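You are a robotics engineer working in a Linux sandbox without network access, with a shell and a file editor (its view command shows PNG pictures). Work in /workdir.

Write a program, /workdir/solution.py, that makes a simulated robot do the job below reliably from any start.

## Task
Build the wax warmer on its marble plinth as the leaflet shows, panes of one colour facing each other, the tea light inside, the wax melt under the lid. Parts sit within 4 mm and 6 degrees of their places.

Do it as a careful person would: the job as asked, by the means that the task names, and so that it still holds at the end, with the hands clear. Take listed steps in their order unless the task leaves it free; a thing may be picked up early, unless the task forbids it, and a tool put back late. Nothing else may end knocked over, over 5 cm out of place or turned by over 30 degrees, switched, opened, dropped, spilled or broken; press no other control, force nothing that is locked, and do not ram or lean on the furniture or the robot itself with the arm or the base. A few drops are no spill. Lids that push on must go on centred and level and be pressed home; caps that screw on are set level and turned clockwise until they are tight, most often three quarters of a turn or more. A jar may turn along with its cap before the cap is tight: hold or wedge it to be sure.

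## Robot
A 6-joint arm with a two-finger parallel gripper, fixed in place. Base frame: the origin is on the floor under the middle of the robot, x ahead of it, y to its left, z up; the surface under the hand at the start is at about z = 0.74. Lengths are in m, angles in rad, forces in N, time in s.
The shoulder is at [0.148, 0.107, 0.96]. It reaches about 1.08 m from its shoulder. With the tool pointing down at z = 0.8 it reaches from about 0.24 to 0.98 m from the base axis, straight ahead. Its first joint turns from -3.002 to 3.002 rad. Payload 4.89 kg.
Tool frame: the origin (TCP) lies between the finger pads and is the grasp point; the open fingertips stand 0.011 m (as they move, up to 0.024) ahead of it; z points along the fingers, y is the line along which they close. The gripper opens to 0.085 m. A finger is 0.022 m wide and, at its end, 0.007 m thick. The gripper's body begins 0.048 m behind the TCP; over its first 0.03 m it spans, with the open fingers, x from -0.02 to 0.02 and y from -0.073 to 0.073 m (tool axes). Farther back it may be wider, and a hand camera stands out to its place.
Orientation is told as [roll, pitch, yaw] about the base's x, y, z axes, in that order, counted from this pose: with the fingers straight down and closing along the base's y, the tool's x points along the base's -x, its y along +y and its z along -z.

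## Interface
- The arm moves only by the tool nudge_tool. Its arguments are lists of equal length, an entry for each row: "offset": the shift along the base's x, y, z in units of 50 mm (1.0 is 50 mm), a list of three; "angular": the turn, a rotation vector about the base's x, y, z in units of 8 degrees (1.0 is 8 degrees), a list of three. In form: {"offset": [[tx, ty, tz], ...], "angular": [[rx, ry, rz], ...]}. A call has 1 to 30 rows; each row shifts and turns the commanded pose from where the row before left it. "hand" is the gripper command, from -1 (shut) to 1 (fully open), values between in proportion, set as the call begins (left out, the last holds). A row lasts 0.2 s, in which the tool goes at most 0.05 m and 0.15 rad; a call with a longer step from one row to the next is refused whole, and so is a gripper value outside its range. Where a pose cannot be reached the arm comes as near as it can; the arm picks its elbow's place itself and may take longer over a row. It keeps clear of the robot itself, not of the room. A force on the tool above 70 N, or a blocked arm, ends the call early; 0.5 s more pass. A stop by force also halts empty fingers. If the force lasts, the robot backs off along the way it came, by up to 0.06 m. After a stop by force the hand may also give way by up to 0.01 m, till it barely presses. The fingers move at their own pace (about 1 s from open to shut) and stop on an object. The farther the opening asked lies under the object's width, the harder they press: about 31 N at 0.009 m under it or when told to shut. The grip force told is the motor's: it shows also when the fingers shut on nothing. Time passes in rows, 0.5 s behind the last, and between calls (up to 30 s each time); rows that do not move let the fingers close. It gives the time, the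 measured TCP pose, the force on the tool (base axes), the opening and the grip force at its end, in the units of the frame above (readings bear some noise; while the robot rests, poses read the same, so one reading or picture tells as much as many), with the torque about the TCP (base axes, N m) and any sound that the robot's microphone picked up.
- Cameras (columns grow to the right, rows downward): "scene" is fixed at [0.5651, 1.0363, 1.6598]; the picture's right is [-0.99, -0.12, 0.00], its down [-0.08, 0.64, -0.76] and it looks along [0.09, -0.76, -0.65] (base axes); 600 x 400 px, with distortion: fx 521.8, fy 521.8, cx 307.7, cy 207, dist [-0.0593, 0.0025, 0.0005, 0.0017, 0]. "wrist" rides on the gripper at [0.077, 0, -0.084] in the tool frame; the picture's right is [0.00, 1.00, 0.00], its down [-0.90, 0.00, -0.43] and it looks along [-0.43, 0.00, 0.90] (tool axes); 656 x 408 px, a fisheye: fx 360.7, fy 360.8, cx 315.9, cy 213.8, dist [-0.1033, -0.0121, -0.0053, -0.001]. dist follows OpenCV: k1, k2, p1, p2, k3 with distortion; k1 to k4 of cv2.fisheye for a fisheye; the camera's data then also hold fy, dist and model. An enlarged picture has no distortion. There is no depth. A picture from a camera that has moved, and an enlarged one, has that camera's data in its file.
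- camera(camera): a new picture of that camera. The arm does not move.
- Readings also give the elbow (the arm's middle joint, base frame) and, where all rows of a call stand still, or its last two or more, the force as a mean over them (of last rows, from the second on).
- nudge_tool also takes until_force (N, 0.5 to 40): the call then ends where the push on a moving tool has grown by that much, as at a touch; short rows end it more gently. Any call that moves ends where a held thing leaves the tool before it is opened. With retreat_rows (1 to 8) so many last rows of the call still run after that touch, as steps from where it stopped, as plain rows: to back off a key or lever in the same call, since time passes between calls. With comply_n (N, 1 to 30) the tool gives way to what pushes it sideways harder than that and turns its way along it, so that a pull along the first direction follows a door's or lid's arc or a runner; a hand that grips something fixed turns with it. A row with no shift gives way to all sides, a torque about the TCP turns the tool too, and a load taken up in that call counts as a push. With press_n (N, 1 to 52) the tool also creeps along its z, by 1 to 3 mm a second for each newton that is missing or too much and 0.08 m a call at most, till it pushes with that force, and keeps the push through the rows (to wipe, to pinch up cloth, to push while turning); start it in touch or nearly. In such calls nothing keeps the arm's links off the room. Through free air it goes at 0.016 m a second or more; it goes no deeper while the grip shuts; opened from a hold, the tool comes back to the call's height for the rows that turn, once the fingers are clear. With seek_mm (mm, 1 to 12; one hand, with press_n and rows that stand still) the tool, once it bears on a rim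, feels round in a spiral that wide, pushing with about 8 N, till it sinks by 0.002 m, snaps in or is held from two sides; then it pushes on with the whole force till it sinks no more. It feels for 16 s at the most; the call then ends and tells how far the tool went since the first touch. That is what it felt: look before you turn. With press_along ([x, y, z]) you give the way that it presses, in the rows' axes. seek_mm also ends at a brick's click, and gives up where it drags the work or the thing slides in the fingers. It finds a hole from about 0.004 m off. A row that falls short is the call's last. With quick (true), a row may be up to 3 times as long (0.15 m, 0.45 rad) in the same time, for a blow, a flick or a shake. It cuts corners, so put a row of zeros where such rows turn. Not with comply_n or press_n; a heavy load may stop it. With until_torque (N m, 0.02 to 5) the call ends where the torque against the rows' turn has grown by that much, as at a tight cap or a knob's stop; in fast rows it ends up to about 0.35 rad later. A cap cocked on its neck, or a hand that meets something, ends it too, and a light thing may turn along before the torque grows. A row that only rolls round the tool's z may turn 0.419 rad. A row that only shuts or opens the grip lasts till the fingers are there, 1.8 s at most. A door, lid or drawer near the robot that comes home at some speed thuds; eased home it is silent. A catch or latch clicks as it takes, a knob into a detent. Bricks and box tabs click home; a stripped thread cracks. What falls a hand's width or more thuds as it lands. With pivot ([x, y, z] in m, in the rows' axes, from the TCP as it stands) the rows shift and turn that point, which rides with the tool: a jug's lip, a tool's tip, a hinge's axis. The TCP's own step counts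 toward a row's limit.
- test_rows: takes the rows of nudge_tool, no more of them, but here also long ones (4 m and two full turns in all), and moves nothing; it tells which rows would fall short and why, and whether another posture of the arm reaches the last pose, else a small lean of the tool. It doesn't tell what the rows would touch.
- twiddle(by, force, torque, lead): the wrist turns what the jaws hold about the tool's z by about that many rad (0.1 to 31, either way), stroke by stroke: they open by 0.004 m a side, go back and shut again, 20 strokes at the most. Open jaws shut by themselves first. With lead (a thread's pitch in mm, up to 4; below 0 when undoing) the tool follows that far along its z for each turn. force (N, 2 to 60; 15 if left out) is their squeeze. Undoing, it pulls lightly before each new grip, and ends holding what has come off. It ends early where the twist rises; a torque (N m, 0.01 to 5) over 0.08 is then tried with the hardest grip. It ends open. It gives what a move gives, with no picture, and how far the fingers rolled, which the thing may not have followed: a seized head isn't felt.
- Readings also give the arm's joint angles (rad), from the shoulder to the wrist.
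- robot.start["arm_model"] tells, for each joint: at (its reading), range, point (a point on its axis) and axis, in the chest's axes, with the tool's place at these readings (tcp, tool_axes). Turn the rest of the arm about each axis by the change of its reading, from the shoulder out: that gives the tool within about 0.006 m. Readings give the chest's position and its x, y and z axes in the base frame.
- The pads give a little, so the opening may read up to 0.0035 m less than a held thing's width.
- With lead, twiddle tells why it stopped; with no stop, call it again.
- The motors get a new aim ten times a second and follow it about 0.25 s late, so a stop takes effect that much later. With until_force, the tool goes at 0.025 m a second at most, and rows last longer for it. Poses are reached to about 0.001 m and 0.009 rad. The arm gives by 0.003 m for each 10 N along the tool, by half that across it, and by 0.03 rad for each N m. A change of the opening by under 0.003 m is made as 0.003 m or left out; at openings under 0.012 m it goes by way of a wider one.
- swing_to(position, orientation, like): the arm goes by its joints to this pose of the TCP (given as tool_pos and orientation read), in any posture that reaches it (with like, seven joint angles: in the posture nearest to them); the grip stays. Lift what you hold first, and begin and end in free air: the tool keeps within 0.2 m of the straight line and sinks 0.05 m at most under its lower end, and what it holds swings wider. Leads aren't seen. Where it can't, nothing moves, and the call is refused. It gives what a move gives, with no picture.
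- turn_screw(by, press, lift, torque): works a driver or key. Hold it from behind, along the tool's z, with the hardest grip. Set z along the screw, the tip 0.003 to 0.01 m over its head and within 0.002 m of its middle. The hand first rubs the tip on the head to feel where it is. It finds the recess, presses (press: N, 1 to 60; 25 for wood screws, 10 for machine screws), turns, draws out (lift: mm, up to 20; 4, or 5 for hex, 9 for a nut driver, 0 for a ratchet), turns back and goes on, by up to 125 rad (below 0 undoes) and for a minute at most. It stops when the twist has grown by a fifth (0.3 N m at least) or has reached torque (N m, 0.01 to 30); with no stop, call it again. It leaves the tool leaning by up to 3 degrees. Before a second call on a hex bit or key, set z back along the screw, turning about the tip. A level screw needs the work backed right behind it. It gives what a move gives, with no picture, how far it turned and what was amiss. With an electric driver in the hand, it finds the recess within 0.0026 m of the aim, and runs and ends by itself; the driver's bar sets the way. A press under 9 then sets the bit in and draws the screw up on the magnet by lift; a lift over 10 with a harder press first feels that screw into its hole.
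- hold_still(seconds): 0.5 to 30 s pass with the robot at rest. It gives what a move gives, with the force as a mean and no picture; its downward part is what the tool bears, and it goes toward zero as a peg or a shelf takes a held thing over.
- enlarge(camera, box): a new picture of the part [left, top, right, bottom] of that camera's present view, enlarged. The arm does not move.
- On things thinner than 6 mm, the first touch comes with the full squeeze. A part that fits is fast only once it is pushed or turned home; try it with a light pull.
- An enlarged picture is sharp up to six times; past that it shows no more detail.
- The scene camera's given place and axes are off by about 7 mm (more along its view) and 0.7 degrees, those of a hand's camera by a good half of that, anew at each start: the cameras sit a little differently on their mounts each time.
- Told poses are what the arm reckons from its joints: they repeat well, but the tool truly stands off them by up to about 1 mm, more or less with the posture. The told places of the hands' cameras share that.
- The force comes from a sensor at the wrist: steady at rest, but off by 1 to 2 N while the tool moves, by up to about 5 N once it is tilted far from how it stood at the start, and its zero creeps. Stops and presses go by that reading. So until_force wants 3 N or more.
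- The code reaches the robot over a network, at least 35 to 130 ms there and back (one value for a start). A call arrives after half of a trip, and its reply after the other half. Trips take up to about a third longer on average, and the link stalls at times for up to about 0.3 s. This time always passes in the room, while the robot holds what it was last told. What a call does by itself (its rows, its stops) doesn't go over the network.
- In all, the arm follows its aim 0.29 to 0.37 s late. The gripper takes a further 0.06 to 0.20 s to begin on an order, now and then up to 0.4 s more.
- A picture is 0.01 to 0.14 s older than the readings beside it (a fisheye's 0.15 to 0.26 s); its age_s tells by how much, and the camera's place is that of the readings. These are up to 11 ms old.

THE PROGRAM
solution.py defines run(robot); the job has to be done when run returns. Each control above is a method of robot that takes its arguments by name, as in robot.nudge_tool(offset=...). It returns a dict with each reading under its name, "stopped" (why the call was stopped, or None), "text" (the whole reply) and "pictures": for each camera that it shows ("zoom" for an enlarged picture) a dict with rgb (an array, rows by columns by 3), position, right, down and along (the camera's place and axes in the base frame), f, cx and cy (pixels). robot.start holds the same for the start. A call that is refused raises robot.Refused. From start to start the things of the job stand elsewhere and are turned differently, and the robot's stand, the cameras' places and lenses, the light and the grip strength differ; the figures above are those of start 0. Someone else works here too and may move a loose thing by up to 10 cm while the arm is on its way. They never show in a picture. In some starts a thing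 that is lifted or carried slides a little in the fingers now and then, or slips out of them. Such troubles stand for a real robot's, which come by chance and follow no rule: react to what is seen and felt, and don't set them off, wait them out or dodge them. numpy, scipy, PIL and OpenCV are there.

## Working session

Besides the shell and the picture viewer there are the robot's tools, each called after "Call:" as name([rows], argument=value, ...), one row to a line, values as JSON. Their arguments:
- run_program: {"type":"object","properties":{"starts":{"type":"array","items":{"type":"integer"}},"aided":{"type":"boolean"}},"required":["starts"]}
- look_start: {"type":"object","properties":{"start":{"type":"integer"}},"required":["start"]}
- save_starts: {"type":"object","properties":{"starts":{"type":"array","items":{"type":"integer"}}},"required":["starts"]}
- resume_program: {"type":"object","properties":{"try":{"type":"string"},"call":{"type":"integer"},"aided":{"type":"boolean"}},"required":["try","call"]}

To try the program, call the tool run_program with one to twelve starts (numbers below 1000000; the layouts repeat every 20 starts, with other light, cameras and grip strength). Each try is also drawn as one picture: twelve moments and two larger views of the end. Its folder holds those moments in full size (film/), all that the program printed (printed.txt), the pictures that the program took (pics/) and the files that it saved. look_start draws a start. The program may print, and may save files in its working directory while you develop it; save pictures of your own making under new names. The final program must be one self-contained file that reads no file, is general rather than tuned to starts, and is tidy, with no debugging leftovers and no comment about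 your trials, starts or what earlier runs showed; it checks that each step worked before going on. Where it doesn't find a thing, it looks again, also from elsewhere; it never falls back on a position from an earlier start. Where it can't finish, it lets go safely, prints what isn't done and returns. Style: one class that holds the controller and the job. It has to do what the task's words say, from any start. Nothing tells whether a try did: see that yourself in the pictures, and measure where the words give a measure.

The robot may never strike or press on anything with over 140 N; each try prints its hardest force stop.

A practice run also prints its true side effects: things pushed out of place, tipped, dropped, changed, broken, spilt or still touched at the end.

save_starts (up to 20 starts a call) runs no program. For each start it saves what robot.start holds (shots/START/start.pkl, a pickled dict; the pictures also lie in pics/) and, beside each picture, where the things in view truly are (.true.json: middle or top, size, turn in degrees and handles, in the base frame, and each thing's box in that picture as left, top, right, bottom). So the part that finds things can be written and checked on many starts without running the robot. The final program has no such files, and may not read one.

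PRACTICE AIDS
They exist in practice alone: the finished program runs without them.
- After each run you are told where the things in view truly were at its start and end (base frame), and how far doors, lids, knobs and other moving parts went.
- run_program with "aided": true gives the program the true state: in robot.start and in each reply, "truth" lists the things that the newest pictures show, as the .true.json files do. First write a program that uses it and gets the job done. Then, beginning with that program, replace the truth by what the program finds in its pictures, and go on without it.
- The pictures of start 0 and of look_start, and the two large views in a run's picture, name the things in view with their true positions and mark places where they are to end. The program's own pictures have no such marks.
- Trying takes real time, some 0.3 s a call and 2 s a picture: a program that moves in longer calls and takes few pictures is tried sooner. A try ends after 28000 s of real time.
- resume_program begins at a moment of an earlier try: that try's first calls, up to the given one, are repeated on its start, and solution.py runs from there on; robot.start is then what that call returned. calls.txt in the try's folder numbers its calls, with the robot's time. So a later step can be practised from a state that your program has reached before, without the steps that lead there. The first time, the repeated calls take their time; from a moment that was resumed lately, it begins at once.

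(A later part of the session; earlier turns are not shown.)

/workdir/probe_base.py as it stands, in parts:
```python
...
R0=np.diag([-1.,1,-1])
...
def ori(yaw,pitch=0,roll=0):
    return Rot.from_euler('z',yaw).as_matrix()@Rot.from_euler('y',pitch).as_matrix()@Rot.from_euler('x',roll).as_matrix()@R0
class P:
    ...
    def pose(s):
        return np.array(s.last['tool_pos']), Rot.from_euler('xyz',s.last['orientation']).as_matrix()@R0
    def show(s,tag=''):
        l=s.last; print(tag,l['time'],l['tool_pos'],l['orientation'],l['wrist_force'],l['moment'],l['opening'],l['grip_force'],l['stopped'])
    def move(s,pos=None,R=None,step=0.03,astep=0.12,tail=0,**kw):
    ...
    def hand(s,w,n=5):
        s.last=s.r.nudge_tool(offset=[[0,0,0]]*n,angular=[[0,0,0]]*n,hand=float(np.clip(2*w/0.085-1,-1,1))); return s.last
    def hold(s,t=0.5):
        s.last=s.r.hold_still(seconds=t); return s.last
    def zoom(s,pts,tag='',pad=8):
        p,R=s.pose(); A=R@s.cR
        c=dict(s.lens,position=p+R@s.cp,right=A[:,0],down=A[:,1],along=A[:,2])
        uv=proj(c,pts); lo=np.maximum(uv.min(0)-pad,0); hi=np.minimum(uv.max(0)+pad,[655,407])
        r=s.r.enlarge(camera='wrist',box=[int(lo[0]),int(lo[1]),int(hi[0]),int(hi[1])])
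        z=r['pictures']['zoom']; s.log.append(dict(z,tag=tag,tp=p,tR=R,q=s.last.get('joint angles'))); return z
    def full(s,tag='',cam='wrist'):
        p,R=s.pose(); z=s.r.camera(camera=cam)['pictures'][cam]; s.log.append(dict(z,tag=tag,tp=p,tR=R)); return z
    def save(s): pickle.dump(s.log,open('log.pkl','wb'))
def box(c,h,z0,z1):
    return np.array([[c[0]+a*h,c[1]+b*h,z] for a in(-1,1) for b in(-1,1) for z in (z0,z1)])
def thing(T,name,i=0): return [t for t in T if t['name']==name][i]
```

Call:
run_program(starts=[21,22,23,25,26,27,28,29,30], aided=true)

```text
start 21: the program ran to its end; ended at 58 s after 51 calls; force stops 0; side effects: none; picture: runs/007_start21/film.png
truly, at the start (base frame, m): marble plinth middle [0.811, -0.029, 0.754], turned 96.0 degrees; grooved post middle [0.548, 0.081, 0.81], turned -73.0 degrees; grooved post middle [0.562, 0.035, 0.81], turned -73.0 degrees; grooved post middle [0.594, 0.095, 0.81], turned -73.0 degrees; grooved post middle [0.608, 0.049, 0.81], turned -73.0 degrees; orange pane middle [0.73, -0.19, 0.792], turned -12.0 degrees; green pane middle [0.722, -0.229, 0.792], turned -12.0 degrees; orange pane middle [0.714, -0.268, 0.792], turned -12.0 degrees; green pane middle [0.706, -0.308, 0.792], turned -12.0 degrees; top frame middle [0.639, 0.272, 0.747], turned 36.0 degrees; candle cup middle [0.579, -0.062, 0.751], turned -78.0 degrees; cream tea light middle [0.547, -0.301, 0.747], turned -10.0 degrees; melting dish middle [0.443, -0.107, 0.753], turned -3.0 degrees; wax melt middle [0.714, -0.456, 0.749], turned -170.0 degrees; pierced lid middle [0.61, 0.458, 0.759], turned -76.0 degrees; post block middle [0.578, 0.065, 0.755], turned -73.0 degrees
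truly, at the end (base frame, m): marble plinth middle [0.811, -0.029, 0.754], turned 96.0 degrees; grooved post middle [0.548, 0.081, 0.81], turned -73.0 degrees; grooved post middle [0.562, 0.035, 0.81], turned -73.0 degrees; grooved post middle [0.594, 0.095, 0.81], turned -73.0 degrees; grooved post middle [0.608, 0.049, 0.81], turned -73.0 degrees; orange pane middle [0.73, -0.19, 0.792], turned -12.0 degrees; green pane middle [0.722, -0.229, 0.792], turned -12.0 degrees; orange pane middle [0.714, -0.268, 0.792], turned -12.0 degrees; green pane middle [0.706, -0.308, 0.792], turned -12.0 degrees; top frame middle [0.639, 0.272, 0.747], turned 36.0 degrees; candle cup middle [0.579, -0.062, 0.751], turned -78.0 degrees; cream tea light middle [0.547, -0.301, 0.747], turned -10.0 degrees; melting dish middle [0.443, -0.107, 0.753], turned -3.0 degrees; wax melt middle [0.714, -0.456, 0.749], turned -170.0 degrees; pierced lid middle [0.61, 0.458, 0.759], turned -76.0 degrees; post block middle [0.578, 0.065, 0.755], turned -73.0 degrees

start 22: the program ran to its end; ended at 64 s after 51 calls; force stops 0; side effects: none; picture: runs/007_start22/film.png
truly, at the start (base frame, m): marble plinth middle [0.712, -0.002, 0.754], turned 64.0 degrees; grooved post middle [0.694, 0.181, 0.81], turned -67.0 degrees; grooved post middle [0.712, 0.137, 0.81], turned -67.0 degrees; grooved post middle [0.738, 0.2, 0.81], turned -67.0 degrees; grooved post middle [0.756, 0.156, 0.81], turned -67.0 degrees; orange pane middle [0.552, -0.032, 0.792], turned -14.0 degrees; green pane middle [0.542, -0.071, 0.792], turned -14.0 degrees; orange pane middle [0.532, -0.109, 0.792], turned -14.0 degrees; green pane middle [0.522, -0.148, 0.792], turned -14.0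 degrees; top frame middle [0.617, 0.419, 0.747], turned 147.0 degrees; candle cup middle [0.795, -0.245, 0.751], turned -142.0 degrees; cream tea light middle [0.451, -0.468, 0.747], turned 126.0 degrees; melting dish middle [0.665, -0.509, 0.753], turned 13.0 degrees; wax melt middle [0.666, -0.297, 0.749], turned -19.0 degrees; pierced lid middle [0.477, 0.123, 0.759], turned 146.0 degrees; pane stand middle [0.537, -0.09, 0.753], turned -14.0 degrees
truly, at the end (base frame, m): marble plinth middle [0.712, -0.002, 0.754], turned 64.0 degrees; grooved post middle [0.694, 0.181, 0.81], turned -67.0 degrees; grooved post middle [0.712, 0.137, 0.81], turned -67.0 degrees; grooved post middle [0.738, 0.2, 0.81], turned -67.0 degrees; grooved post middle [0.756, 0.156, 0.81], turned -67.0 degrees; orange pane middle [0.552, -0.032, 0.792], turned -14.0 degrees; green pane middle [0.542, -0.071, 0.792], turned -14.0 degrees; orange pane middle [0.532, -0.109, 0.792], turned -14.0 degrees; green pane middle [0.522, -0.148, 0.792], turned -14.0 degrees; top frame middle [0.617, 0.419, 0.747], turned 147.0 degrees; candle cup middle [0.795, -0.245, 0.751], turned -142.0 degrees; cream tea light middle [0.451, -0.468, 0.747], turned 126.0 degrees; melting dish middle [0.665, -0.509, 0.753], turned 13.0 degrees; wax melt middle [0.666, -0.297, 0.749], turned -19.0 degrees; pierced lid middle [0.477, 0.123, 0.759], turned 146.0 degrees; pane stand middle [0.537, -0.09, 0.753], turned -14.0 degrees

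start 23: the program ran to its end; ended at 54 s after 50 calls; force stops 0; side effects: none; picture: runs/007_start23/film.png
truly, at the start (base frame, m): marble plinth middle [0.583, -0.098, 0.754], turned 179.0 degrees; grooved post middle [0.612, 0.111, 0.81], turned -89.0 degrees; grooved post middle [0.613, 0.063, 0.81], turned -89.0 degrees; grooved post middle [0.66, 0.112, 0.81], turned -89.0 degrees; grooved post middle [0.661, 0.064, 0.81], turned -89.0 degrees; orange pane middle [0.511, -0.258, 0.792], turned 30.0 degrees; green pane middle [0.531, -0.293, 0.792], turned 30.0 degrees; orange pane middle [0.551, -0.327, 0.792], turned 30.0 degrees; green pane middle [0.571, -0.362, 0.792], turned 30.0 degrees; top frame middle [0.406, -0.022, 0.747], turned 2.0 degrees; candle cup middle [0.676, -0.235, 0.751], turned 150.0 degrees; cream tea light middle [0.719, -0.351, 0.747], turned -77.0 degrees; melting dish middle [0.646, -0.501, 0.753], turned -68.0 degrees; wax melt middle [0.537, -0.464, 0.749], turned 133.0 degrees; pierced lid middle [0.557, 0.308, 0.759], turned -30.0 degrees; post block middle [0.637, 0.088, 0.755], turned -89.0 degrees
truly, at the end (base frame, m): marble plinth middle [0.583, -0.098, 0.754], turned 179.0 degrees; grooved post middle [0.612, 0.111, 0.81], turned -89.0 degrees; grooved post middle [0.613, 0.063, 0.81], turned -89.0 degrees; grooved post middle [0.66, 0.112, 0.81], turned -89.0 degrees; grooved post middle [0.661, 0.064, 0.81], turned -89.0 degrees; orange pane middle [0.511, -0.258, 0.792], turned 30.0 degrees; green pane middle [0.531, -0.293, 0.792], turned 30.0 degrees; orange pane middle [0.551, -0.327, 0.792], turned 30.0 degrees; green pane middle [0.571, -0.362, 0.792], turned 30.0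 degrees; top frame middle [0.406, -0.022, 0.747], turned 2.0 degrees; candle cup middle [0.676, -0.235, 0.751], turned 150.0 degrees; cream tea light middle [0.719, -0.351, 0.747], turned -77.0 degrees; melting dish middle [0.646, -0.501, 0.753], turned -68.0 degrees; wax melt middle [0.537, -0.464, 0.749], turned 133.0 degrees; pierced lid middle [0.557, 0.308, 0.759], turned -30.0 degrees; post block middle [0.637, 0.088, 0.755], turned -89.0 degrees

start 25: the program ran to its end; ended at 55 s after 51 calls; force stops 0; side effects: none; picture: runs/007_start25/film.png
truly, at the start (base frame, m): marble plinth middle [0.828, -0.136, 0.754], turned -87.0 degrees; grooved post middle [0.577, -0.009, 0.81], turned -77.0 degrees; grooved post middle [0.588, -0.056, 0.81], turned -77.0 degrees; grooved post middle [0.624, 0.001, 0.81], turned -77.0 degrees; grooved post middle [0.635, -0.046, 0.81], turned -77.0 degrees; orange pane middle [0.737, -0.28, 0.792], turned 29.0 degrees; green pane middle [0.756, -0.315, 0.792], turned 29.0 degrees; orange pane middle [0.776, -0.35, 0.792], turned 29.0 degrees; green pane middle [0.795, -0.385, 0.792], turned 29.0 degrees; top frame middle [0.636, 0.145, 0.747], turned -118.0 degrees; candle cup middle [0.632, -0.22, 0.751], turned -56.0 degrees; cream tea light middle [0.6, -0.377, 0.747], turned 58.0 degrees; melting dish middle [0.793, -0.491, 0.753], turned -64.0 degrees; wax melt middle [0.504, -0.586, 0.749], turned 39.0 degrees; pierced lid middle [0.564, 0.321, 0.759], turned -22.0 degrees; post block middle [0.606, -0.027, 0.755], turned -77.0 degrees
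truly, at the end (base frame, m): marble plinth middle [0.828, -0.136, 0.754], turned -87.0 degrees; grooved post middle [0.577, -0.009, 0.81], turned -77.0 degrees; grooved post middle [0.588, -0.056, 0.81], turned -77.0 degrees; grooved post middle [0.624, 0.001, 0.81], turned -77.0 degrees; grooved post middle [0.635, -0.046, 0.81], turned -77.0 degrees; orange pane middle [0.737, -0.28, 0.792], turned 29.0 degrees; green pane middle [0.756, -0.315, 0.792], turned 29.0 degrees; orange pane middle [0.776, -0.35, 0.792], turned 29.0 degrees; green pane middle [0.795, -0.385, 0.792], turned 29.0 degrees; top frame middle [0.636, 0.145, 0.747], turned -118.0 degrees; candle cup middle [0.632, -0.22, 0.751], turned -56.0 degrees; cream tea light middle [0.6, -0.377, 0.747], turned 58.0 degrees; melting dish middle [0.793, -0.491, 0.753], turned -64.0 degrees; wax melt middle [0.504, -0.586, 0.749], turned 39.0 degrees; pierced lid middle [0.564, 0.321, 0.759], turned -22.0 degrees; post block middle [0.606, -0.027, 0.755], turned -77.0 degrees

start 26: the program ran to its end; ended at 56 s after 52 calls; force stops 0; side effects: none; picture: runs/007_start26/film.png
truly, at the start (base frame, m): marble plinth middle [0.772, -0.16, 0.754], turned -93.0 degrees; grooved post middle [0.594, -0.054, 0.81], turned -122.0 degrees; grooved post middle [0.569, -0.095, 0.81], turned -122.0 degrees; grooved post middle [0.635, -0.079, 0.81], turned -122.0 degrees; grooved post middle [0.61, -0.12, 0.81], turned -122.0 degrees; orange pane middle [0.738, -0.285, 0.792], turned 6.0 degrees; green pane middle [0.742, -0.325, 0.792], turned 6.0 degrees; orange pane middle [0.746, -0.365, 0.792], turned 6.0 degrees; green pane middle [0.75, -0.405, 0.792], turned 6.0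 degrees; top frame middle [0.576, 0.133, 0.747], turned -158.0 degrees; candle cup middle [0.889, -0.322, 0.751], turned 9.0 degrees; cream tea light middle [0.701, -0.636, 0.747], turned 171.0 degrees; melting dish middle [0.569, -0.503, 0.753], turned 5.0 degrees; wax melt middle [0.622, -0.376, 0.749], turned -90.0 degrees; pierced lid middle [0.721, 0.302, 0.759], turned -14.0 degrees; post block middle [0.602, -0.087, 0.755], turned -122.0 degrees
truly, at the end (base frame, m): marble plinth middle [0.772, -0.16, 0.754], turned -93.0 degrees; grooved post middle [0.594, -0.054, 0.81], turned -122.0 degrees; grooved post middle [0.569, -0.095, 0.81], turned -122.0 degrees; grooved post middle [0.635, -0.079, 0.81], turned -122.0 degrees; grooved post middle [0.61, -0.12, 0.81], turned -122.0 degrees; orange pane middle [0.738, -0.285, 0.792], turned 6.0 degrees; green pane middle [0.742, -0.325, 0.792], turned 6.0 degrees; orange pane middle [0.746, -0.365, 0.792], turned 6.0 degrees; green pane middle [0.75, -0.405, 0.792], turned 6.0 degrees; top frame middle [0.576, 0.133, 0.747], turned -158.0 degrees; candle cup middle [0.889, -0.322, 0.751], turned 9.0 degrees; cream tea light middle [0.701, -0.636, 0.747], turned 171.0 degrees; melting dish middle [0.569, -0.503, 0.753], turned 5.0 degrees; wax melt middle [0.622, -0.376, 0.749], turned -90.0 degrees; pierced lid middle [0.721, 0.302, 0.759], turned -14.0 degrees; leaflet middle [1.004, -0.019, 0.873], turned -84.0 degrees

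start 27: the program ran to its end; ended at 64 s after 53 calls; force stops 0; side effects: none; picture: runs/007_start27/film.png
truly, at the start (base frame, m): marble plinth middle [0.626, 0.003, 0.754], turned 178.0 degrees; grooved post middle [0.648, 0.174, 0.81], turned -73.0 degrees; grooved post middle [0.662, 0.128, 0.81], turned -73.0 degrees; grooved post middle [0.694, 0.188, 0.81], turned -73.0 degrees; grooved post middle [0.708, 0.142, 0.81], turned -73.0 degrees; orange pane middle [0.625, -0.129, 0.792], turned -7.0 degrees; green pane middle [0.621, -0.168, 0.792], turned -7.0 degrees; orange pane middle [0.616, -0.208, 0.792], turned -7.0 degrees; green pane middle [0.612, -0.248, 0.792], turned -7.0 degrees; top frame middle [0.693, 0.337, 0.747], turned -19.0 degrees; candle cup middle [0.442, -0.095, 0.751], turned 45.0 degrees; cream tea light middle [0.801, -0.396, 0.747], turned 130.0 degrees; melting dish middle [0.783, -0.144, 0.753], turned -141.0 degrees; wax melt middle [0.826, -0.294, 0.749], turned 103.0 degrees; pierced lid middle [0.413, 0.287, 0.759], turned -140.0 degrees; pane stand middle [0.619, -0.188, 0.753], turned -7.0 degrees
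truly, at the end (base frame, m): marble plinth middle [0.626, 0.003, 0.754], turned 178.0 degrees; grooved post middle [0.648, 0.174, 0.81], turned -73.0 degrees; grooved post middle [0.662, 0.128, 0.81], turned -73.0 degrees; grooved post middle [0.694, 0.188, 0.81], turned -73.0 degrees; grooved post middle [0.708, 0.142, 0.81], turned -73.0 degrees; orange pane middle [0.625, -0.129, 0.792], turned -7.0 degrees; green pane middle [0.621, -0.168, 0.792], turned -7.0 degrees; orange pane middle [0.616, -0.208, 0.792], turned -7.0 degrees; green pane middle [0.612, -0.248, 0.792], turned -7.0 degrees; top frame middle [0.693, 0.337, 0.747], turned -19.0 degrees; candle cup middle [0.442, -0.095, 0.751], turned 45.0 degrees; cream tea light middle [0.801, -0.396, 0.747], turned 130.0 degrees; melting dish middle [0.783, -0.144, 0.753], turned -141.0 degrees; wax melt middle [0.826, -0.294, 0.749], turned 103.0 degrees; pierced lid middle [0.413, 0.287, 0.759], turned -140.0 degrees; post block middle [0.678, 0.158, 0.755], turned -73.0 degrees

start 28: the program ran to its end; ended at 61 s after 54 calls; force stops 0; side effects: none; picture: runs/007_start28/film.png
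truly, at the start (base frame, m): marble plinth middle [0.709, -0.152, 0.754], turned 85.0 degrees; grooved post middle [0.617, 0.017, 0.81], turned -75.0 degrees; grooved post middle [0.629, -0.03, 0.81], turned -75.0 degrees; grooved post middle [0.663, 0.029, 0.81], turned -75.0 degrees; grooved post middle [0.675, -0.018, 0.81], turned -75.0 degrees; orange pane middle [0.715, -0.271, 0.792], turned -1.0 degrees; green pane middle [0.714, -0.311, 0.792], turned -1.0 degrees; orange pane middle [0.713, -0.351, 0.792], turned -1.0 degrees; green pane middle [0.712, -0.391, 0.792], turned -1.0 degrees; top frame middle [0.738, 0.18, 0.747], turned -81.0 degrees; candle cup middle [0.579, -0.232, 0.751], turned 132.0 degrees; cream tea light middle [0.757, -0.597, 0.747], turned -108.0 degrees; melting dish middle [0.566, -0.38, 0.753], turned -62.0 degrees; wax melt middle [0.865, -0.493, 0.749], turned 79.0 degrees; pierced lid middle [0.824, 0.022, 0.759], turned 112.0 degrees; post block middle [0.646, 0.0, 0.755], turned -75.0 degrees
truly, at the end (base frame, m): marble plinth middle [0.709, -0.152, 0.754], turned 85.0 degrees; grooved post middle [0.617, 0.017, 0.81], turned -75.0 degrees; grooved post middle [0.629, -0.03, 0.81], turned -75.0 degrees; grooved post middle [0.663, 0.029, 0.81], turned -75.0 degrees; grooved post middle [0.675, -0.018, 0.81], turned -75.0 degrees; orange pane middle [0.715, -0.271, 0.792], turned -1.0 degrees; green pane middle [0.714, -0.311, 0.792], turned -1.0 degrees; orange pane middle [0.713, -0.351, 0.792], turned -1.0 degrees; green pane middle [0.712, -0.391, 0.792], turned -1.0 degrees; top frame middle [0.738, 0.18, 0.747], turned -81.0 degrees; candle cup middle [0.579, -0.232, 0.751], turned 132.0 degrees; cream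 tea light middle [0.757, -0.597, 0.747], turned -108.0 degrees; melting dish middle [0.566, -0.38, 0.753], turned -62.0 degrees; wax melt middle [0.865, -0.493, 0.749], turned 79.0 degrees; pierced lid middle [0.824, 0.022, 0.759], turned 112.0 degrees; post block middle [0.646, 0.0, 0.755], turned -75.0 degrees

start 29: the program ran to its end; ended at 55 s after 51 calls; force stops 0; side effects: none; picture: runs/007_start29/film.png
truly, at the start (base frame, m): marble plinth middle [0.641, -0.099, 0.754], turned 173.0 degrees; grooved post middle [0.596, 0.079, 0.81], turned -90.0 degrees; grooved post middle [0.596, 0.031, 0.81], turned -90.0 degrees; grooved post middle [0.644, 0.079, 0.81], turned -90.0 degrees; grooved post middle [0.644, 0.031, 0.81], turned -90.0 degrees; orange pane middle [0.677, -0.239, 0.792], turned 17.0 degrees; green pane middle [0.689, -0.277, 0.792], turned 17.0 degrees; orange pane middle [0.701, -0.315, 0.792], turned 17.0 degrees; green pane middle [0.713, -0.353, 0.792], turned 17.0 degrees; top frame middle [0.777, 0.138, 0.747], turned -11.0 degrees; candle cup middle [0.513, -0.342, 0.751], turned -135.0 degrees; cream tea light middle [0.619, -0.607, 0.747], turned -105.0 degrees; melting dish middle [0.703, -0.492, 0.753], turned 21.0 degrees; wax melt middle [0.562, -0.442, 0.749], turned -131.0 degrees; pierced lid middle [0.542, 0.158, 0.759], turned -176.0 degrees; post block middle [0.62, 0.055, 0.755], turned -90.0 degrees
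truly, at the end (base frame, m): marble plinth middle [0.641, -0.099, 0.754], turned 173.0 degrees; grooved post middle [0.596, 0.079, 0.81], turned -90.0 degrees; grooved post middle [0.596, 0.031, 0.81], turned -90.0 degrees; grooved post middle [0.644, 0.079, 0.81], turned -90.0 degrees; grooved post middle [0.644, 0.031, 0.81], turned -90.0 degrees; orange pane middle [0.677, -0.239, 0.792], turned 17.0 degrees; green pane middle [0.689, -0.277, 0.792], turned 17.0 degrees; orange pane middle [0.701, -0.315, 0.792], turned 17.0 degrees; green pane middle [0.713, -0.353, 0.792], turned 17.0 degrees; top frame middle [0.777, 0.138, 0.747], turned -11.0 degrees; candle cup middle [0.513, -0.342, 0.751], turned -135.0 degrees; cream tea light middle [0.619, -0.607, 0.747], turned -105.0 degrees; melting dish middle [0.703, -0.492, 0.753], turned 21.0 degrees; wax melt middle [0.562, -0.442, 0.749], turned -131.0 degrees; pierced lid middle [0.542, 0.158, 0.759], turned -176.0 degrees; post block middle [0.62, 0.055, 0.755], turned -90.0 degrees

start 30: the program ran to its end; ended at 59 s after 51 calls; force stops 0; side effects: none; picture: runs/007_start30/film.png
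truly, at the start (base frame, m): marble plinth middle [0.601, -0.096, 0.754], turned 71.0 degrees; grooved post middle [0.536, 0.082, 0.81], turned -96.0 degrees; grooved post middle [0.53, 0.035, 0.81], turned -96.0 degrees; grooved post middle [0.583, 0.077, 0.81], turned -96.0 degrees; grooved post middle [0.578, 0.029, 0.81], turned -96.0 degrees; orange pane middle [0.586, -0.231, 0.792], turned -4.0 degrees; green pane middle [0.583, -0.271, 0.792], turned -4.0 degrees; orange pane middle [0.581, -0.311, 0.792], turned -4.0 degrees; green pane middle [0.578, -0.351, 0.792], turned -4.0 degrees; top frame middle [0.551, 0.244, 0.747], turned 104.0 degrees; candle cup middle [0.72, -0.526, 0.751], turned -5.0 degrees; cream tea light middle [0.79, -0.212, 0.747], turned -48.0 degrees; melting dish middle [0.776, -0.1, 0.753], turned -45.0 degrees; wax melt middle [0.563, -0.423, 0.749], turned 165.0 degrees; pierced lid middle [0.682, 0.456, 0.759], turned -8.0 degrees; pane stand middle [0.582, -0.291, 0.753], turned -4.0 degrees
truly, at the end (base frame, m): marble plinth middle [0.601, -0.096, 0.754], turned 71.0 degrees; grooved post middle [0.536, 0.082, 0.81], turned -96.0 degrees; grooved post middle [0.53, 0.035, 0.81], turned -96.0 degrees; grooved post middle [0.583, 0.077, 0.81], turned -96.0 degrees; grooved post middle [0.578, 0.029, 0.81], turned -96.0 degrees; orange pane middle [0.586, -0.231, 0.792], turned -4.0 degrees; green pane middle [0.583, -0.271, 0.792], turned -4.0 degrees; orange pane middle [0.581, -0.311, 0.792], turned -4.0 degrees; green pane middle [0.578, -0.351, 0.792], turned -4.0 degrees; top frame middle [0.551, 0.244, 0.747], turned 104.0 degrees; candle cup middle [0.72, -0.526, 0.751], turned -5.0 degrees; cream tea light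 middle [0.79, -0.212, 0.747], turned -48.0 degrees; melting dish middle [0.776, -0.1, 0.753], turned -45.0 degrees; wax melt middle [0.563, -0.423, 0.749], turned 165.0 degrees; pierced lid middle [0.682, 0.456, 0.759], turned -8.0 degrees
```

Call:
run_program(starts=[31,32,33,34,35,36,37,38,39], aided=true)

```text
start 31: the program ran to its end; ended at 57 s after 53 calls; force stops 0; side effects: none; picture: runs/008_start31/film.png
truly, at the start (base frame, m): marble plinth middle [0.83, -0.24, 0.754], turned -115.0 degrees; grooved post middle [0.632, 0.014, 0.81], turned -84.0 degrees; grooved post middle [0.637, -0.034, 0.81], turned -84.0 degrees; grooved post middle [0.68, 0.019, 0.81], turned -84.0 degrees; grooved post middle [0.685, -0.028, 0.81], turned -84.0 degrees; orange pane middle [0.582, -0.211, 0.792], turned -32.0 degrees; green pane middle [0.56, -0.245, 0.792], turned -32.0 degrees; orange pane middle [0.539, -0.279, 0.792], turned -32.0 degrees; green pane middle [0.518, -0.313, 0.792], turned -32.0 degrees; top frame middle [0.715, 0.168, 0.747], turned 4.0 degrees; candle cup middle [0.819, -0.479, 0.751], turned 71.0 degrees; cream tea light middle [0.616, -0.447, 0.747], turned -91.0 degrees; melting dish middle [0.621, -0.567, 0.753], turned -122.0 degrees; wax melt middle [0.854, -0.568, 0.749], turned 8.0 degrees; pierced lid middle [0.479, 0.207, 0.759], turned 15.0 degrees; post block middle [0.659, -0.007, 0.755], turned -84.0 degrees
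truly, at the end (base frame, m): marble plinth middle [0.83, -0.24, 0.754], turned -115.0 degrees; grooved post middle [0.632, 0.014, 0.81], turned -84.0 degrees; grooved post middle [0.637, -0.034, 0.81], turned -84.0 degrees; grooved post middle [0.68, 0.019, 0.81], turned -84.0 degrees; grooved post middle [0.685, -0.028, 0.81], turned -84.0 degrees; orange pane middle [0.582, -0.211, 0.792], turned -32.0 degrees; green pane middle [0.56, -0.245, 0.792], turned -32.0 degrees; orange pane middle [0.539, -0.279, 0.792], turned -32.0 degrees; green pane middle [0.518, -0.313, 0.792], turned -32.0 degrees; top frame middle [0.715, 0.168, 0.747], turned 4.0 degrees; candle cup middle [0.819, -0.479, 0.751], turned 71.0 degrees; cream tea light middle [0.616, -0.447, 0.747], turned -91.0 degrees; melting dish middle [0.621, -0.567, 0.753], turned -122.0 degrees; wax melt middle [0.854, -0.568, 0.749], turned 8.0 degrees; pierced lid middle [0.479, 0.207, 0.759], turned 15.0 degrees; post block middle [0.659, -0.007, 0.755], turned -84.0 degrees

start 32: the program ran to its end; ended at 62 s after 53 calls; force stops 0; side effects: none; picture: runs/008_start32/film.png
truly, at the start (base frame, m): marble plinth middle [0.84, 0.027, 0.754], turned 81.0 degrees; grooved post middle [0.589, 0.083, 0.81], turned -97.0 degrees; grooved post middle [0.583, 0.035, 0.81], turned -97.0 degrees; grooved post middle [0.636, 0.078, 0.81], turned -97.0 degrees; grooved post middle [0.631, 0.03, 0.81], turned -97.0 degrees; orange pane middle [0.607, -0.107, 0.792], turned 19.0 degrees; green pane middle [0.62, -0.145, 0.792], turned 19.0 degrees; orange pane middle [0.633, -0.183, 0.792], turned 19.0 degrees; green pane middle [0.646, -0.221, 0.792], turned 19.0 degrees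; top frame middle [0.676, 0.245, 0.747], turned 6.0 degrees; candle cup middle [0.738, -0.436, 0.751], turned -48.0 degrees; cream tea light middle [0.446, -0.256, 0.747], turned -67.0 degrees; melting dish middle [0.804, -0.592, 0.753], turned 173.0 degrees; wax melt middle [0.751, -0.202, 0.749], turned 160.0 degrees; pierced lid middle [0.803, 0.35, 0.759], turned 28.0 degrees; pane stand middle [0.626, -0.164, 0.753], turned 19.0 degrees
truly, at the end (base frame, m): marble plinth middle [0.84, 0.027, 0.754], turned 81.0 degrees; grooved post middle [0.589, 0.083, 0.81], turned -97.0 degrees; grooved post middle [0.583, 0.035, 0.81], turned -97.0 degrees; grooved post middle [0.636, 0.078, 0.81], turned -97.0 degrees; grooved post middle [0.631, 0.03, 0.81], turned -97.0 degrees; orange pane middle [0.607, -0.107, 0.792], turned 19.0 degrees; green pane middle [0.62, -0.145, 0.792], turned 19.0 degrees; orange pane middle [0.633, -0.183, 0.792], turned 19.0 degrees; green pane middle [0.646, -0.221, 0.792], turned 19.0 degrees; top frame middle [0.676, 0.245, 0.747], turned 6.0 degrees; candle cup middle [0.738, -0.436, 0.751], turned -48.0 degrees; cream tea light middle [0.446, -0.256, 0.747], turned -67.0 degrees; melting dish middle [0.804, -0.592, 0.753], turned 173.0 degrees; wax melt middle [0.751, -0.202, 0.749], turned 160.0 degrees; pierced lid middle [0.803, 0.35, 0.759], turned 28.0 degrees; post block middle [0.61, 0.057, 0.755], turned -97.0 degrees

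start 33: the program ran to its end; ended at 59 s after 52 calls; force stops 0; side effects: none; picture: runs/008_start33/film.png
truly, at the start (base frame, m): marble plinth middle [0.745, -0.106, 0.754], turned 91.0 degrees; grooved post middle [0.535, -0.01, 0.81], turned -83.0 degrees; grooved post middle [0.541, -0.058, 0.81], turned -83.0 degrees; grooved post middle [0.583, -0.004, 0.81], turned -83.0 degrees; grooved post middle [0.588, -0.052, 0.81], turned -83.0 degrees; orange pane middle [0.614, -0.238, 0.792], turned 14.0 degrees; green pane middle [0.624, -0.276, 0.792], turned 14.0 degrees; orange pane middle [0.633, -0.315, 0.792], turned 14.0 degrees; green pane middle [0.643, -0.354, 0.792], turned 14.0 degrees; top frame middle [0.691, 0.184, 0.747], turned -41.0 degrees; candle cup middle [0.748, -0.252, 0.751], turned 137.0 degrees; cream tea light middle [0.594, -0.146, 0.747], turned 8.0 degrees; melting dish middle [0.423, -0.435, 0.753], turned -18.0 degrees; wax melt middle [0.851, -0.448, 0.749], turned -26.0 degrees; pierced lid middle [0.453, 0.325, 0.759], turned 25.0 degrees; post block middle [0.562, -0.031, 0.755], turned -83.0 degrees
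truly, at the end (base frame, m): marble plinth middle [0.745, -0.106, 0.754], turned 91.0 degrees; grooved post middle [0.535, -0.01, 0.81], turned -83.0 degrees; grooved post middle [0.541, -0.058, 0.81], turned -83.0 degrees; grooved post middle [0.583, -0.004, 0.81], turned -83.0 degrees; grooved post middle [0.588, -0.052, 0.81], turned -83.0 degrees; orange pane middle [0.614, -0.238, 0.792], turned 14.0 degrees; top frame middle [0.691, 0.184, 0.747], turned -41.0 degrees; candle cup middle [0.748, -0.252, 0.751], turned 137.0 degrees; cream tea light middle [0.594, -0.146, 0.747], turned 8.0 degrees; wax melt middle [0.851, -0.448, 0.749], turned -26.0 degrees; pierced lid middle [0.453, 0.325, 0.759], turned 25.0 degrees; post block middle [0.562, -0.031, 0.755], turned -83.0 degrees

start 34: the program ran to its end; ended at 55 s after 53 calls; force stops 0; side effects: none; picture: runs/008_start34/film.png
truly, at the start (base frame, m): marble plinth middle [0.832, -0.124, 0.754], turned 13.0 degrees; grooved post middle [0.662, 0.133, 0.81], turned -60.0 degrees; grooved post middle [0.686, 0.092, 0.81], turned -60.0 degrees; grooved post middle [0.703, 0.157, 0.81], turned -60.0 degrees; grooved post middle [0.728, 0.116, 0.81], turned -60.0 degrees; orange pane middle [0.679, -0.183, 0.792], turned -8.0 degrees; green pane middle [0.673, -0.223, 0.792], turned -8.0 degrees; orange pane middle [0.668, -0.263, 0.792], turned -8.0 degrees; green pane middle [0.662, -0.302, 0.792], turned -8.0 degrees; top frame middle [0.62, -0.053, 0.747], turned 155.0 degrees; candle cup middle [0.446, -0.339, 0.751], turned -163.0 degrees; cream tea light middle [0.835, -0.45, 0.747], turned 132.0 degrees; melting dish middle [0.714, -0.4, 0.753], turned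 116.0 degrees; wax melt middle [0.831, -0.293, 0.749], turned -16.0 degrees; pierced lid middle [0.661, 0.319, 0.759], turned 141.0 degrees; post block middle [0.695, 0.124, 0.755], turned -60.0 degrees
truly, at the end (base frame, m): marble plinth middle [0.832, -0.124, 0.754], turned 13.0 degrees; grooved post middle [0.662, 0.133, 0.81], turned -60.0 degrees; grooved post middle [0.686, 0.092, 0.81], turned -60.0 degrees; grooved post middle [0.703, 0.157, 0.81], turned -60.0 degrees; grooved post middle [0.728, 0.116, 0.81], turned -60.0 degrees; orange pane middle [0.679, -0.183, 0.792], turned -8.0 degrees; green pane middle [0.673, -0.223, 0.792], turned -8.0 degrees; orange pane middle [0.668, -0.263, 0.792], turned -8.0 degrees; green pane middle [0.662, -0.302, 0.792], turned -8.0 degrees; top frame middle [0.62, -0.053, 0.747], turned 155.0 degrees; candle cup middle [0.446, -0.339, 0.751], turned -163.0 degrees; cream tea light middle [0.835, -0.45, 0.747], turned 132.0 degrees; melting dish middle [0.714, -0.4, 0.753], turned 116.0 degrees; wax melt middle [0.831, -0.293, 0.749], turned -16.0 degrees; pierced lid middle [0.661, 0.319, 0.759], turned 141.0 degrees; post block middle [0.695, 0.124, 0.755], turned -60.0 degrees

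start 35: the program ran to its end; ended at 62 s after 53 calls; force stops 0; side effects: none; picture: runs/008_start35/film.png
truly, at the start (base frame, m): marble plinth middle [0.68, -0.059, 0.754], turned -163.0 degrees; grooved post middle [0.803, 0.012, 0.81], turned -87.0 degrees; grooved post middle [0.805, -0.036, 0.81], turned -87.0 degrees; grooved post middle [0.851, 0.014, 0.81], turned -87.0 degrees; grooved post middle [0.853, -0.034, 0.81], turned -87.0 degrees; orange pane middle [0.714, -0.215, 0.792], turned -1.0 degrees; green pane middle [0.713, -0.255, 0.792], turned -1.0 degrees; orange pane middle [0.712, -0.295, 0.792], turned -1.0 degrees; green pane middle [0.711, -0.335, 0.792], turned -1.0 degrees; top frame middle [0.622, 0.304, 0.747], turned 13.0 degrees; candle cup middle [0.911, -0.422, 0.751], turned -32.0 degrees; cream tea light middle [0.488, -0.214, 0.747], turned -33.0 degrees; melting dish middle [0.59, -0.502, 0.753], turned -68.0 degrees; wax melt middle [0.816, -0.183, 0.749], turned -66.0 degrees; pierced lid middle [0.849, 0.481, 0.759], turned 42.0 degrees; pane stand middle [0.712, -0.275, 0.753], turned -1.0 degrees
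truly, at the end (base frame, m): marble plinth middle [0.68, -0.059, 0.754], turned -163.0 degrees; grooved post middle [0.803, 0.012, 0.81], turned -87.0 degrees; grooved post middle [0.805, -0.036, 0.81], turned -87.0 degrees; grooved post middle [0.851, 0.014, 0.81], turned -87.0 degrees; grooved post middle [0.853, -0.034, 0.81], turned -87.0 degrees; green pane middle [0.711, -0.335, 0.792], turned -1.0 degrees; top frame middle [0.622, 0.304, 0.747], turned 13.0 degrees; candle cup middle [0.911, -0.422, 0.751], turned -32.0 degrees; melting dish middle [0.59, -0.502, 0.753], turned -68.0 degrees; wax melt middle [0.816, -0.183, 0.749], turned -66.0 degrees; pierced lid middle [0.849, 0.481, 0.759], turned 42.0 degrees

start 36: the program ran to its end; ended at 63 s after 52 calls; force stops 0; side effects: none; picture: runs/008_start36/film.png
truly, at the start (base frame, m): marble plinth middle [0.801, -0.15, 0.754], turned -141.0 degrees; grooved post middle [0.567, -0.065, 0.81], turned -64.0 degrees; grooved post middle [0.588, -0.108, 0.81], turned -64.0 degrees; grooved post middle [0.611, -0.044, 0.81], turned -64.0 degrees; grooved post middle [0.631, -0.087, 0.81], turned -64.0 degrees; orange pane middle [0.703, -0.31, 0.792], turned -14.0 degrees; green pane middle [0.693, -0.348, 0.792], turned -14.0 degrees; orange pane middle [0.683, -0.387, 0.792], turned -14.0 degrees; green pane middle [0.673, -0.426, 0.792], turned -14.0 degrees; top frame middle [0.647, 0.165, 0.747], turned 82.0 degrees; candle cup middle [0.832, -0.383, 0.751], turned -35.0 degrees; cream tea light middle [0.483, -0.487, 0.747], turned -72.0 degrees; melting dish middle [0.712, -0.576, 0.753], turned 177.0 degrees; wax melt middle [0.519, -0.255, 0.749], turned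 -125.0 degrees; pierced lid middle [0.559, 0.356, 0.759], turned 131.0 degrees; post block middle [0.599, -0.076, 0.755], turned -64.0 degrees
truly, at the end (base frame, m): marble plinth middle [0.801, -0.15, 0.754], turned -141.0 degrees; grooved post middle [0.567, -0.065, 0.81], turned -64.0 degrees; grooved post middle [0.588, -0.108, 0.81], turned -64.0 degrees; grooved post middle [0.611, -0.044, 0.81], turned -64.0 degrees; grooved post middle [0.631, -0.087, 0.81], turned -64.0 degrees; orange pane middle [0.703, -0.31, 0.792], turned -14.0 degrees; green pane middle [0.693, -0.348, 0.792], turned -14.0 degrees; orange pane middle [0.683, -0.387, 0.792], turned -14.0 degrees; green pane middle [0.673, -0.426, 0.792], turned -14.0 degrees; top frame middle [0.647, 0.165, 0.747], turned 82.0 degrees; candle cup middle [0.832, -0.383, 0.751], turned -35.0 degrees; cream tea light middle [0.483, -0.487, 0.747], turned -72.0 degrees; melting dish middle [0.712, -0.576, 0.753], turned 177.0 degrees; wax melt middle [0.519, -0.255, 0.749], turned -125.0 degrees; pierced lid middle [0.559, 0.356, 0.759], turned 131.0 degrees

start 37: the program ran to its end; ended at 58 s after 52 calls; force stops 0; side effects: none; picture: runs/008_start37/film.png
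truly, at the start (base frame, m): marble plinth middle [0.836, -0.114, 0.754], turned -103.0 degrees; grooved post middle [0.565, 0.038, 0.81], turned -120.0 degrees; grooved post middle [0.541, -0.004, 0.81], turned -120.0 degrees; grooved post middle [0.607, 0.013, 0.81], turned -120.0 degrees; grooved post middle [0.582, -0.028, 0.81], turned -120.0 degrees; orange pane middle [0.667, -0.106, 0.792], turned 8.0 degrees; green pane middle [0.672, -0.146, 0.792], turned 8.0 degrees; orange pane middle [0.678, -0.186, 0.792], turned 8.0 degrees; green pane middle [0.683, -0.225, 0.792], turned 8.0 degrees; top frame middle [0.779, 0.156, 0.747], turned -79.0 degrees; candle cup middle [0.636, -0.579, 0.751], turned 60.0 degrees; cream tea light middle [0.541, -0.16, 0.747], turned 103.0 degrees; melting dish middle [0.791, -0.298, 0.753], turned -88.0 degrees; wax melt middle [0.631, -0.366, 0.749], turned -68.0 degrees; pierced lid middle [0.525, 0.301, 0.759], turned 10.0 degrees; post block middle [0.574, 0.005, 0.755], turned -120.0 degrees
truly, at the end (base frame, m): marble plinth middle [0.836, -0.114, 0.754], turned -103.0 degrees; grooved post middle [0.565, 0.038, 0.81], turned -120.0 degrees; grooved post middle [0.541, -0.004, 0.81], turned -120.0 degrees; grooved post middle [0.607, 0.013, 0.81], turned -120.0 degrees; grooved post middle [0.582, -0.028, 0.81], turned -120.0 degrees; orange pane middle [0.667, -0.106, 0.792], turned 8.0 degrees; green pane middle [0.672, -0.146, 0.792], turned 8.0 degrees; orange pane middle [0.678, -0.186, 0.792], turned 8.0 degrees; green pane middle [0.683, -0.225, 0.792], turned 8.0 degrees; top frame middle [0.779, 0.156, 0.747], turned -79.0 degrees; candle cup middle [0.636, -0.579, 0.751], turned 60.0 degrees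; cream tea light middle [0.541, -0.16, 0.747], turned 103.0 degrees; melting dish middle [0.791, -0.298, 0.753], turned -88.0 degrees; wax melt middle [0.631, -0.366, 0.749], turned -68.0 degrees; pierced lid middle [0.525, 0.301, 0.759], turned 10.0 degrees; post block middle [0.574, 0.005, 0.755], turned -120.0 degrees

start 38: the program ran to its end; ended at 53 s after 50 calls; force stops 0; side effects: none; picture: runs/008_start38/film.png
truly, at the start (base frame, m): marble plinth middle [0.442, -0.091, 0.754], turned 180.0 degrees; grooved post middle [0.547, 0.102, 0.81], turned -87.0 degrees; grooved post middle [0.549, 0.054, 0.81], turned -87.0 degrees; grooved post middle [0.595, 0.104, 0.81], turned -87.0 degrees; grooved post middle [0.597, 0.056, 0.81], turned -87.0 degrees; orange pane middle [0.638, -0.137, 0.792], turned 13.0 degrees; green pane middle [0.647, -0.176, 0.792], turned 13.0 degrees; orange pane middle [0.656, -0.215, 0.792], turned 13.0 degrees; green pane middle [0.665, -0.254, 0.792], turned 13.0 degrees; top frame middle [0.724, 0.058, 0.747], turned -109.0 degrees; candle cup middle [0.482, -0.408, 0.751], turned -53.0 degrees; cream tea light middle [0.592, -0.429, 0.747], turned -124.0 degrees; melting dish middle [0.687, -0.463, 0.753], turned 13.0 degrees; wax melt middle [0.631, -0.342, 0.749], turned -139.0 degrees; pierced lid middle [0.721, 0.371, 0.759], turned -27.0 degrees; post block middle [0.572, 0.079, 0.755], turned -87.0 degrees
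truly, at the end (base frame, m): grooved post middle [0.547, 0.102, 0.81], turned -87.0 degrees; grooved post middle [0.549, 0.054, 0.81], turned -87.0 degrees; grooved post middle [0.595, 0.104, 0.81], turned -87.0 degrees; grooved post middle [0.597, 0.056, 0.81], turned -87.0 degrees; orange pane middle [0.638, -0.137, 0.792], turned 13.0 degrees; top frame middle [0.724, 0.058, 0.747], turned -109.0 degrees; candle cup middle [0.482, -0.408, 0.751], turned -53.0 degrees; melting dish middle [0.687, -0.463, 0.753], turned 13.0 degrees; pierced lid middle [0.721, 0.371, 0.759], turned -27.0 degrees; post block middle [0.572, 0.079, 0.755], turned -87.0 degrees; leaflet middle [0.949, 0.009, 0.873], turned -91.0 degrees

start 39: the program ran to its end; ended at 58 s after 48 calls; force stops 0; side effects: none; picture: runs/008_start39/film.png
truly, at the start (base frame, m): marble plinth middle [0.423, -0.047, 0.754], turned 96.0 degrees; grooved post middle [0.548, 0.097, 0.81], turned -81.0 degrees; grooved post middle [0.556, 0.049, 0.81], turned -81.0 degrees; grooved post middle [0.596, 0.104, 0.81], turned -81.0 degrees; grooved post middle [0.603, 0.057, 0.81], turned -81.0 degrees; orange pane middle [0.66, -0.084, 0.792], turned -32.0 degrees; green pane middle [0.639, -0.118, 0.792], turned -32.0 degrees; orange pane middle [0.618, -0.152, 0.792], turned -32.0 degrees; green pane middle [0.597, -0.186, 0.792], turned -32.0 degrees; top frame middle [0.657, 0.244, 0.747], turned -8.0 degrees; candle cup middle [0.511, -0.364, 0.751], turned 146.0 degrees; cream tea light middle [0.663, -0.337, 0.747], turned 173.0 degrees; melting dish middle [0.585, -0.466, 0.753], turned 112.0 degrees; wax melt middle [0.282, -0.245, 0.749], turned 138.0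 degrees; pierced lid middle [0.49, 0.41, 0.759], turned 130.0 degrees; post block middle [0.576, 0.077, 0.755], turned -81.0 degrees
truly, at the end (base frame, m): marble plinth middle [0.423, -0.047, 0.754], turned 96.0 degrees; grooved post middle [0.548, 0.097, 0.81], turned -81.0 degrees; grooved post middle [0.556, 0.049, 0.81], turned -81.0 degrees; grooved post middle [0.596, 0.104, 0.81], turned -81.0 degrees; grooved post middle [0.603, 0.057, 0.81], turned -81.0 degrees; orange pane middle [0.66, -0.084, 0.792], turned -32.0 degrees; green pane middle [0.639, -0.118, 0.792], turned -32.0 degrees; orange pane middle [0.618, -0.152, 0.792], turned -32.0 degrees; green pane middle [0.597, -0.186, 0.792], turned -32.0 degrees; top frame middle [0.657, 0.244, 0.747], turned -8.0 degrees; candle cup middle [0.511, -0.364, 0.751], turned 146.0 degrees; cream tea light middle [0.663, -0.337, 0.747], turned 173.0 degrees; melting dish middle [0.585, -0.466, 0.753], turned 112.0 degrees; wax melt middle [0.282, -0.245, 0.749], turned 138.0 degrees; pierced lid middle [0.49, 0.41, 0.759], turned 130.0 degrees; post block middle [0.576, 0.077, 0.755], turned -81.0 degrees
```

```bash
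cd /workdir; cat probe_base.py > solution.py; cat >> solution.py <<'EOF'
def tip(w): 
    s=math.sin(math.radians(-5.5))+w/2/0.05715
    return 0.0243-0.05715*(math.cos(math.radians(5.5))-math.sqrt(1-s*s))
def run(robot):
    T=robot.start['truth']; a=P(robot); off=np.array([-0.0003,0.0014,0])
    pc=np.array([0.5825,-0.0965,0]); py=np.radians(-1.04)
    def exact(pos,R):
        a.move(np.array(pos)+[0,0,0.006],R); a.move(pos,R)
    def touch(dz,f=4,tag=''):
        p,R=a.pose(); a.move(p-[0,0,dz],R,step=0.002,until_force=f); a.show('touch '+tag); 
    a.move([0.5,0.15,1.0],ori(0)); a.move([0.45,0.2,0.80])
    for w in (0.085,0.058,0.038,0.018,0.0):
        a.hand(w); a.move([0.45,0.2,0.74+tip(w)+0.005]); touch(0.01,4,'table w=%s pred %.4f'%(w,0.74+tip(w))); a.hold(); a.show('  held'); a.move([0.45,0.2,0.78])
    a.move([0.45,0.2,1.0])
    def pick(c,yaw,w,ztip,wopen,tag):
        R=ori(yaw); a.move([c[0],c[1],1.0],R,step=0.045); a.hand(wopen)
        a.move([c[0],c[1],ztip+tip(w)+0.02],R); a.move([c[0],c[1],ztip+tip(w)],R,step=0.005,until_force=8); a.show('down '+tag)
        a.hand(max(w-0.012,0),6); a.show('grip '+tag); p=a.pose()[0]
        a.move([c[0],c[1],1.0],R); a.hold(); a.show('lifted'); return p
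    def place(c,yaw,z0,depth,wopen,tag,box_=None):
        R=ori(yaw); a.move([c[0],c[1],1.0],R,step=0.045); exact([c[0],c[1],z0],R); a.hold(); a.show('above '+tag)
        a.full('held '+tag)
        if box_ is not None: a.zoom(a.pose()[0]+box_@(R@R0).T,'held '+tag)
        for k in range(3):
            d=min(depth,0.058); touch(d,5,tag); depth-=d
            if a.last['stopped'] or depth<=0: break
        print(a.last['text'] if tag=='cup' else a.last['stopped']); a.hold(); a.show('  held')
        a.hand(wopen); a.show('released'); p=a.pose()[0]; a.move([p[0],p[1],1.0],R)
    C=lambda n,i=0: np.array(thing(T,n,i)['centre'])+off
    b=lambda h,z0,z1: box([0,0],h,z0,z1)
    pick(C('candle cup'),0.5,0.046,0.749,0.065,'cup'); place(pc,0.5,0.768+0.009+tip(0.046)+0.012,0.025,0.06,'cup',b(0.028,-0.045,-0.005))
    pick(C('cream tea light'),0.5,0.038,0.748,0.06,'tea'); place(pc,0.5,0.79+0.008+tip(0.038)+0.01,0.035,0.05,'tea',b(0.028,-0.045,-0.01))
    Rp=Rot.from_euler('z',py).as_matrix()
    for i,s in enumerate(([1,-1],[-1,-1],[1,1],[-1,1])):
        pick(C('grooved post',i),np.radians(1),0.018,0.872-0.024,0.032,'post')
        place(pc+Rp@np.r_[s,0]*0.046,py,0.768+0.1+tip(0.018)+0.008,0.04,0.028,'post',b(0.015,-0.135,0.005))
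    for n,i,s,yaw in (('orange pane',0,[0,1],0),('orange pane',1,[0,-1],0),('green pane',0,[1,0],np.pi/2),('green pane',1,[-1,0],np.pi/2)):
        pick(C(n,i),np.radians(30),0.003,0.836-0.024,0.02,'pane')
        place(pc+Rp@np.r_[s,0]*0.046,py+yaw,0.872+0.064+tip(0.003)+0.006,0.12,0.016,'pane',np.array([[-0.055,0,-0.1],[-0.04,0,0],[0.04,0,0.005],[0,0.03,-0.05],[0,-0.03,-0.05]]))
    fy=np.radians(2); g=0.0422
    pick(C('top frame')+g*np.array([np.sin(fy),-np.cos(fy),0]),fy,0.043,0.742,0.056,'frame')
    place(pc+Rp@[0,-g,0],py,0.872+0.002+tip(0.043)+0.008,0.035,0.052,'frame',b(0.066,-0.024,-0.01)+[0,g,0])
    pick(C('melting dish'),0,0.058,0.751,0.075,'dish'); place(pc,0,0.872+0.011+tip(0.058)+0.008,0.025,0.07,'dish',b(0.032,-0.035,-0.0))
    pick(C('wax melt'),0,0.038,0.752,0.06,'melt'); place(pc,0,0.893+0.012+tip(0.038)+0.008,0.035,0.05,'melt',b(0.028,-0.045,-0.01))
    pick(C('pierced lid'),0,0.014,0.765,0.035,'lid'); place(pc,0,0.893+0.025+tip(0.014)+0.008,0.025,0.03,'lid',b(0.032,-0.05,-0.01))
    a.move([pc[0]-0.05,pc[1],1.02],ori(0)); a.full('end')
    a.save()
EOF
```

```text
(no output)
```

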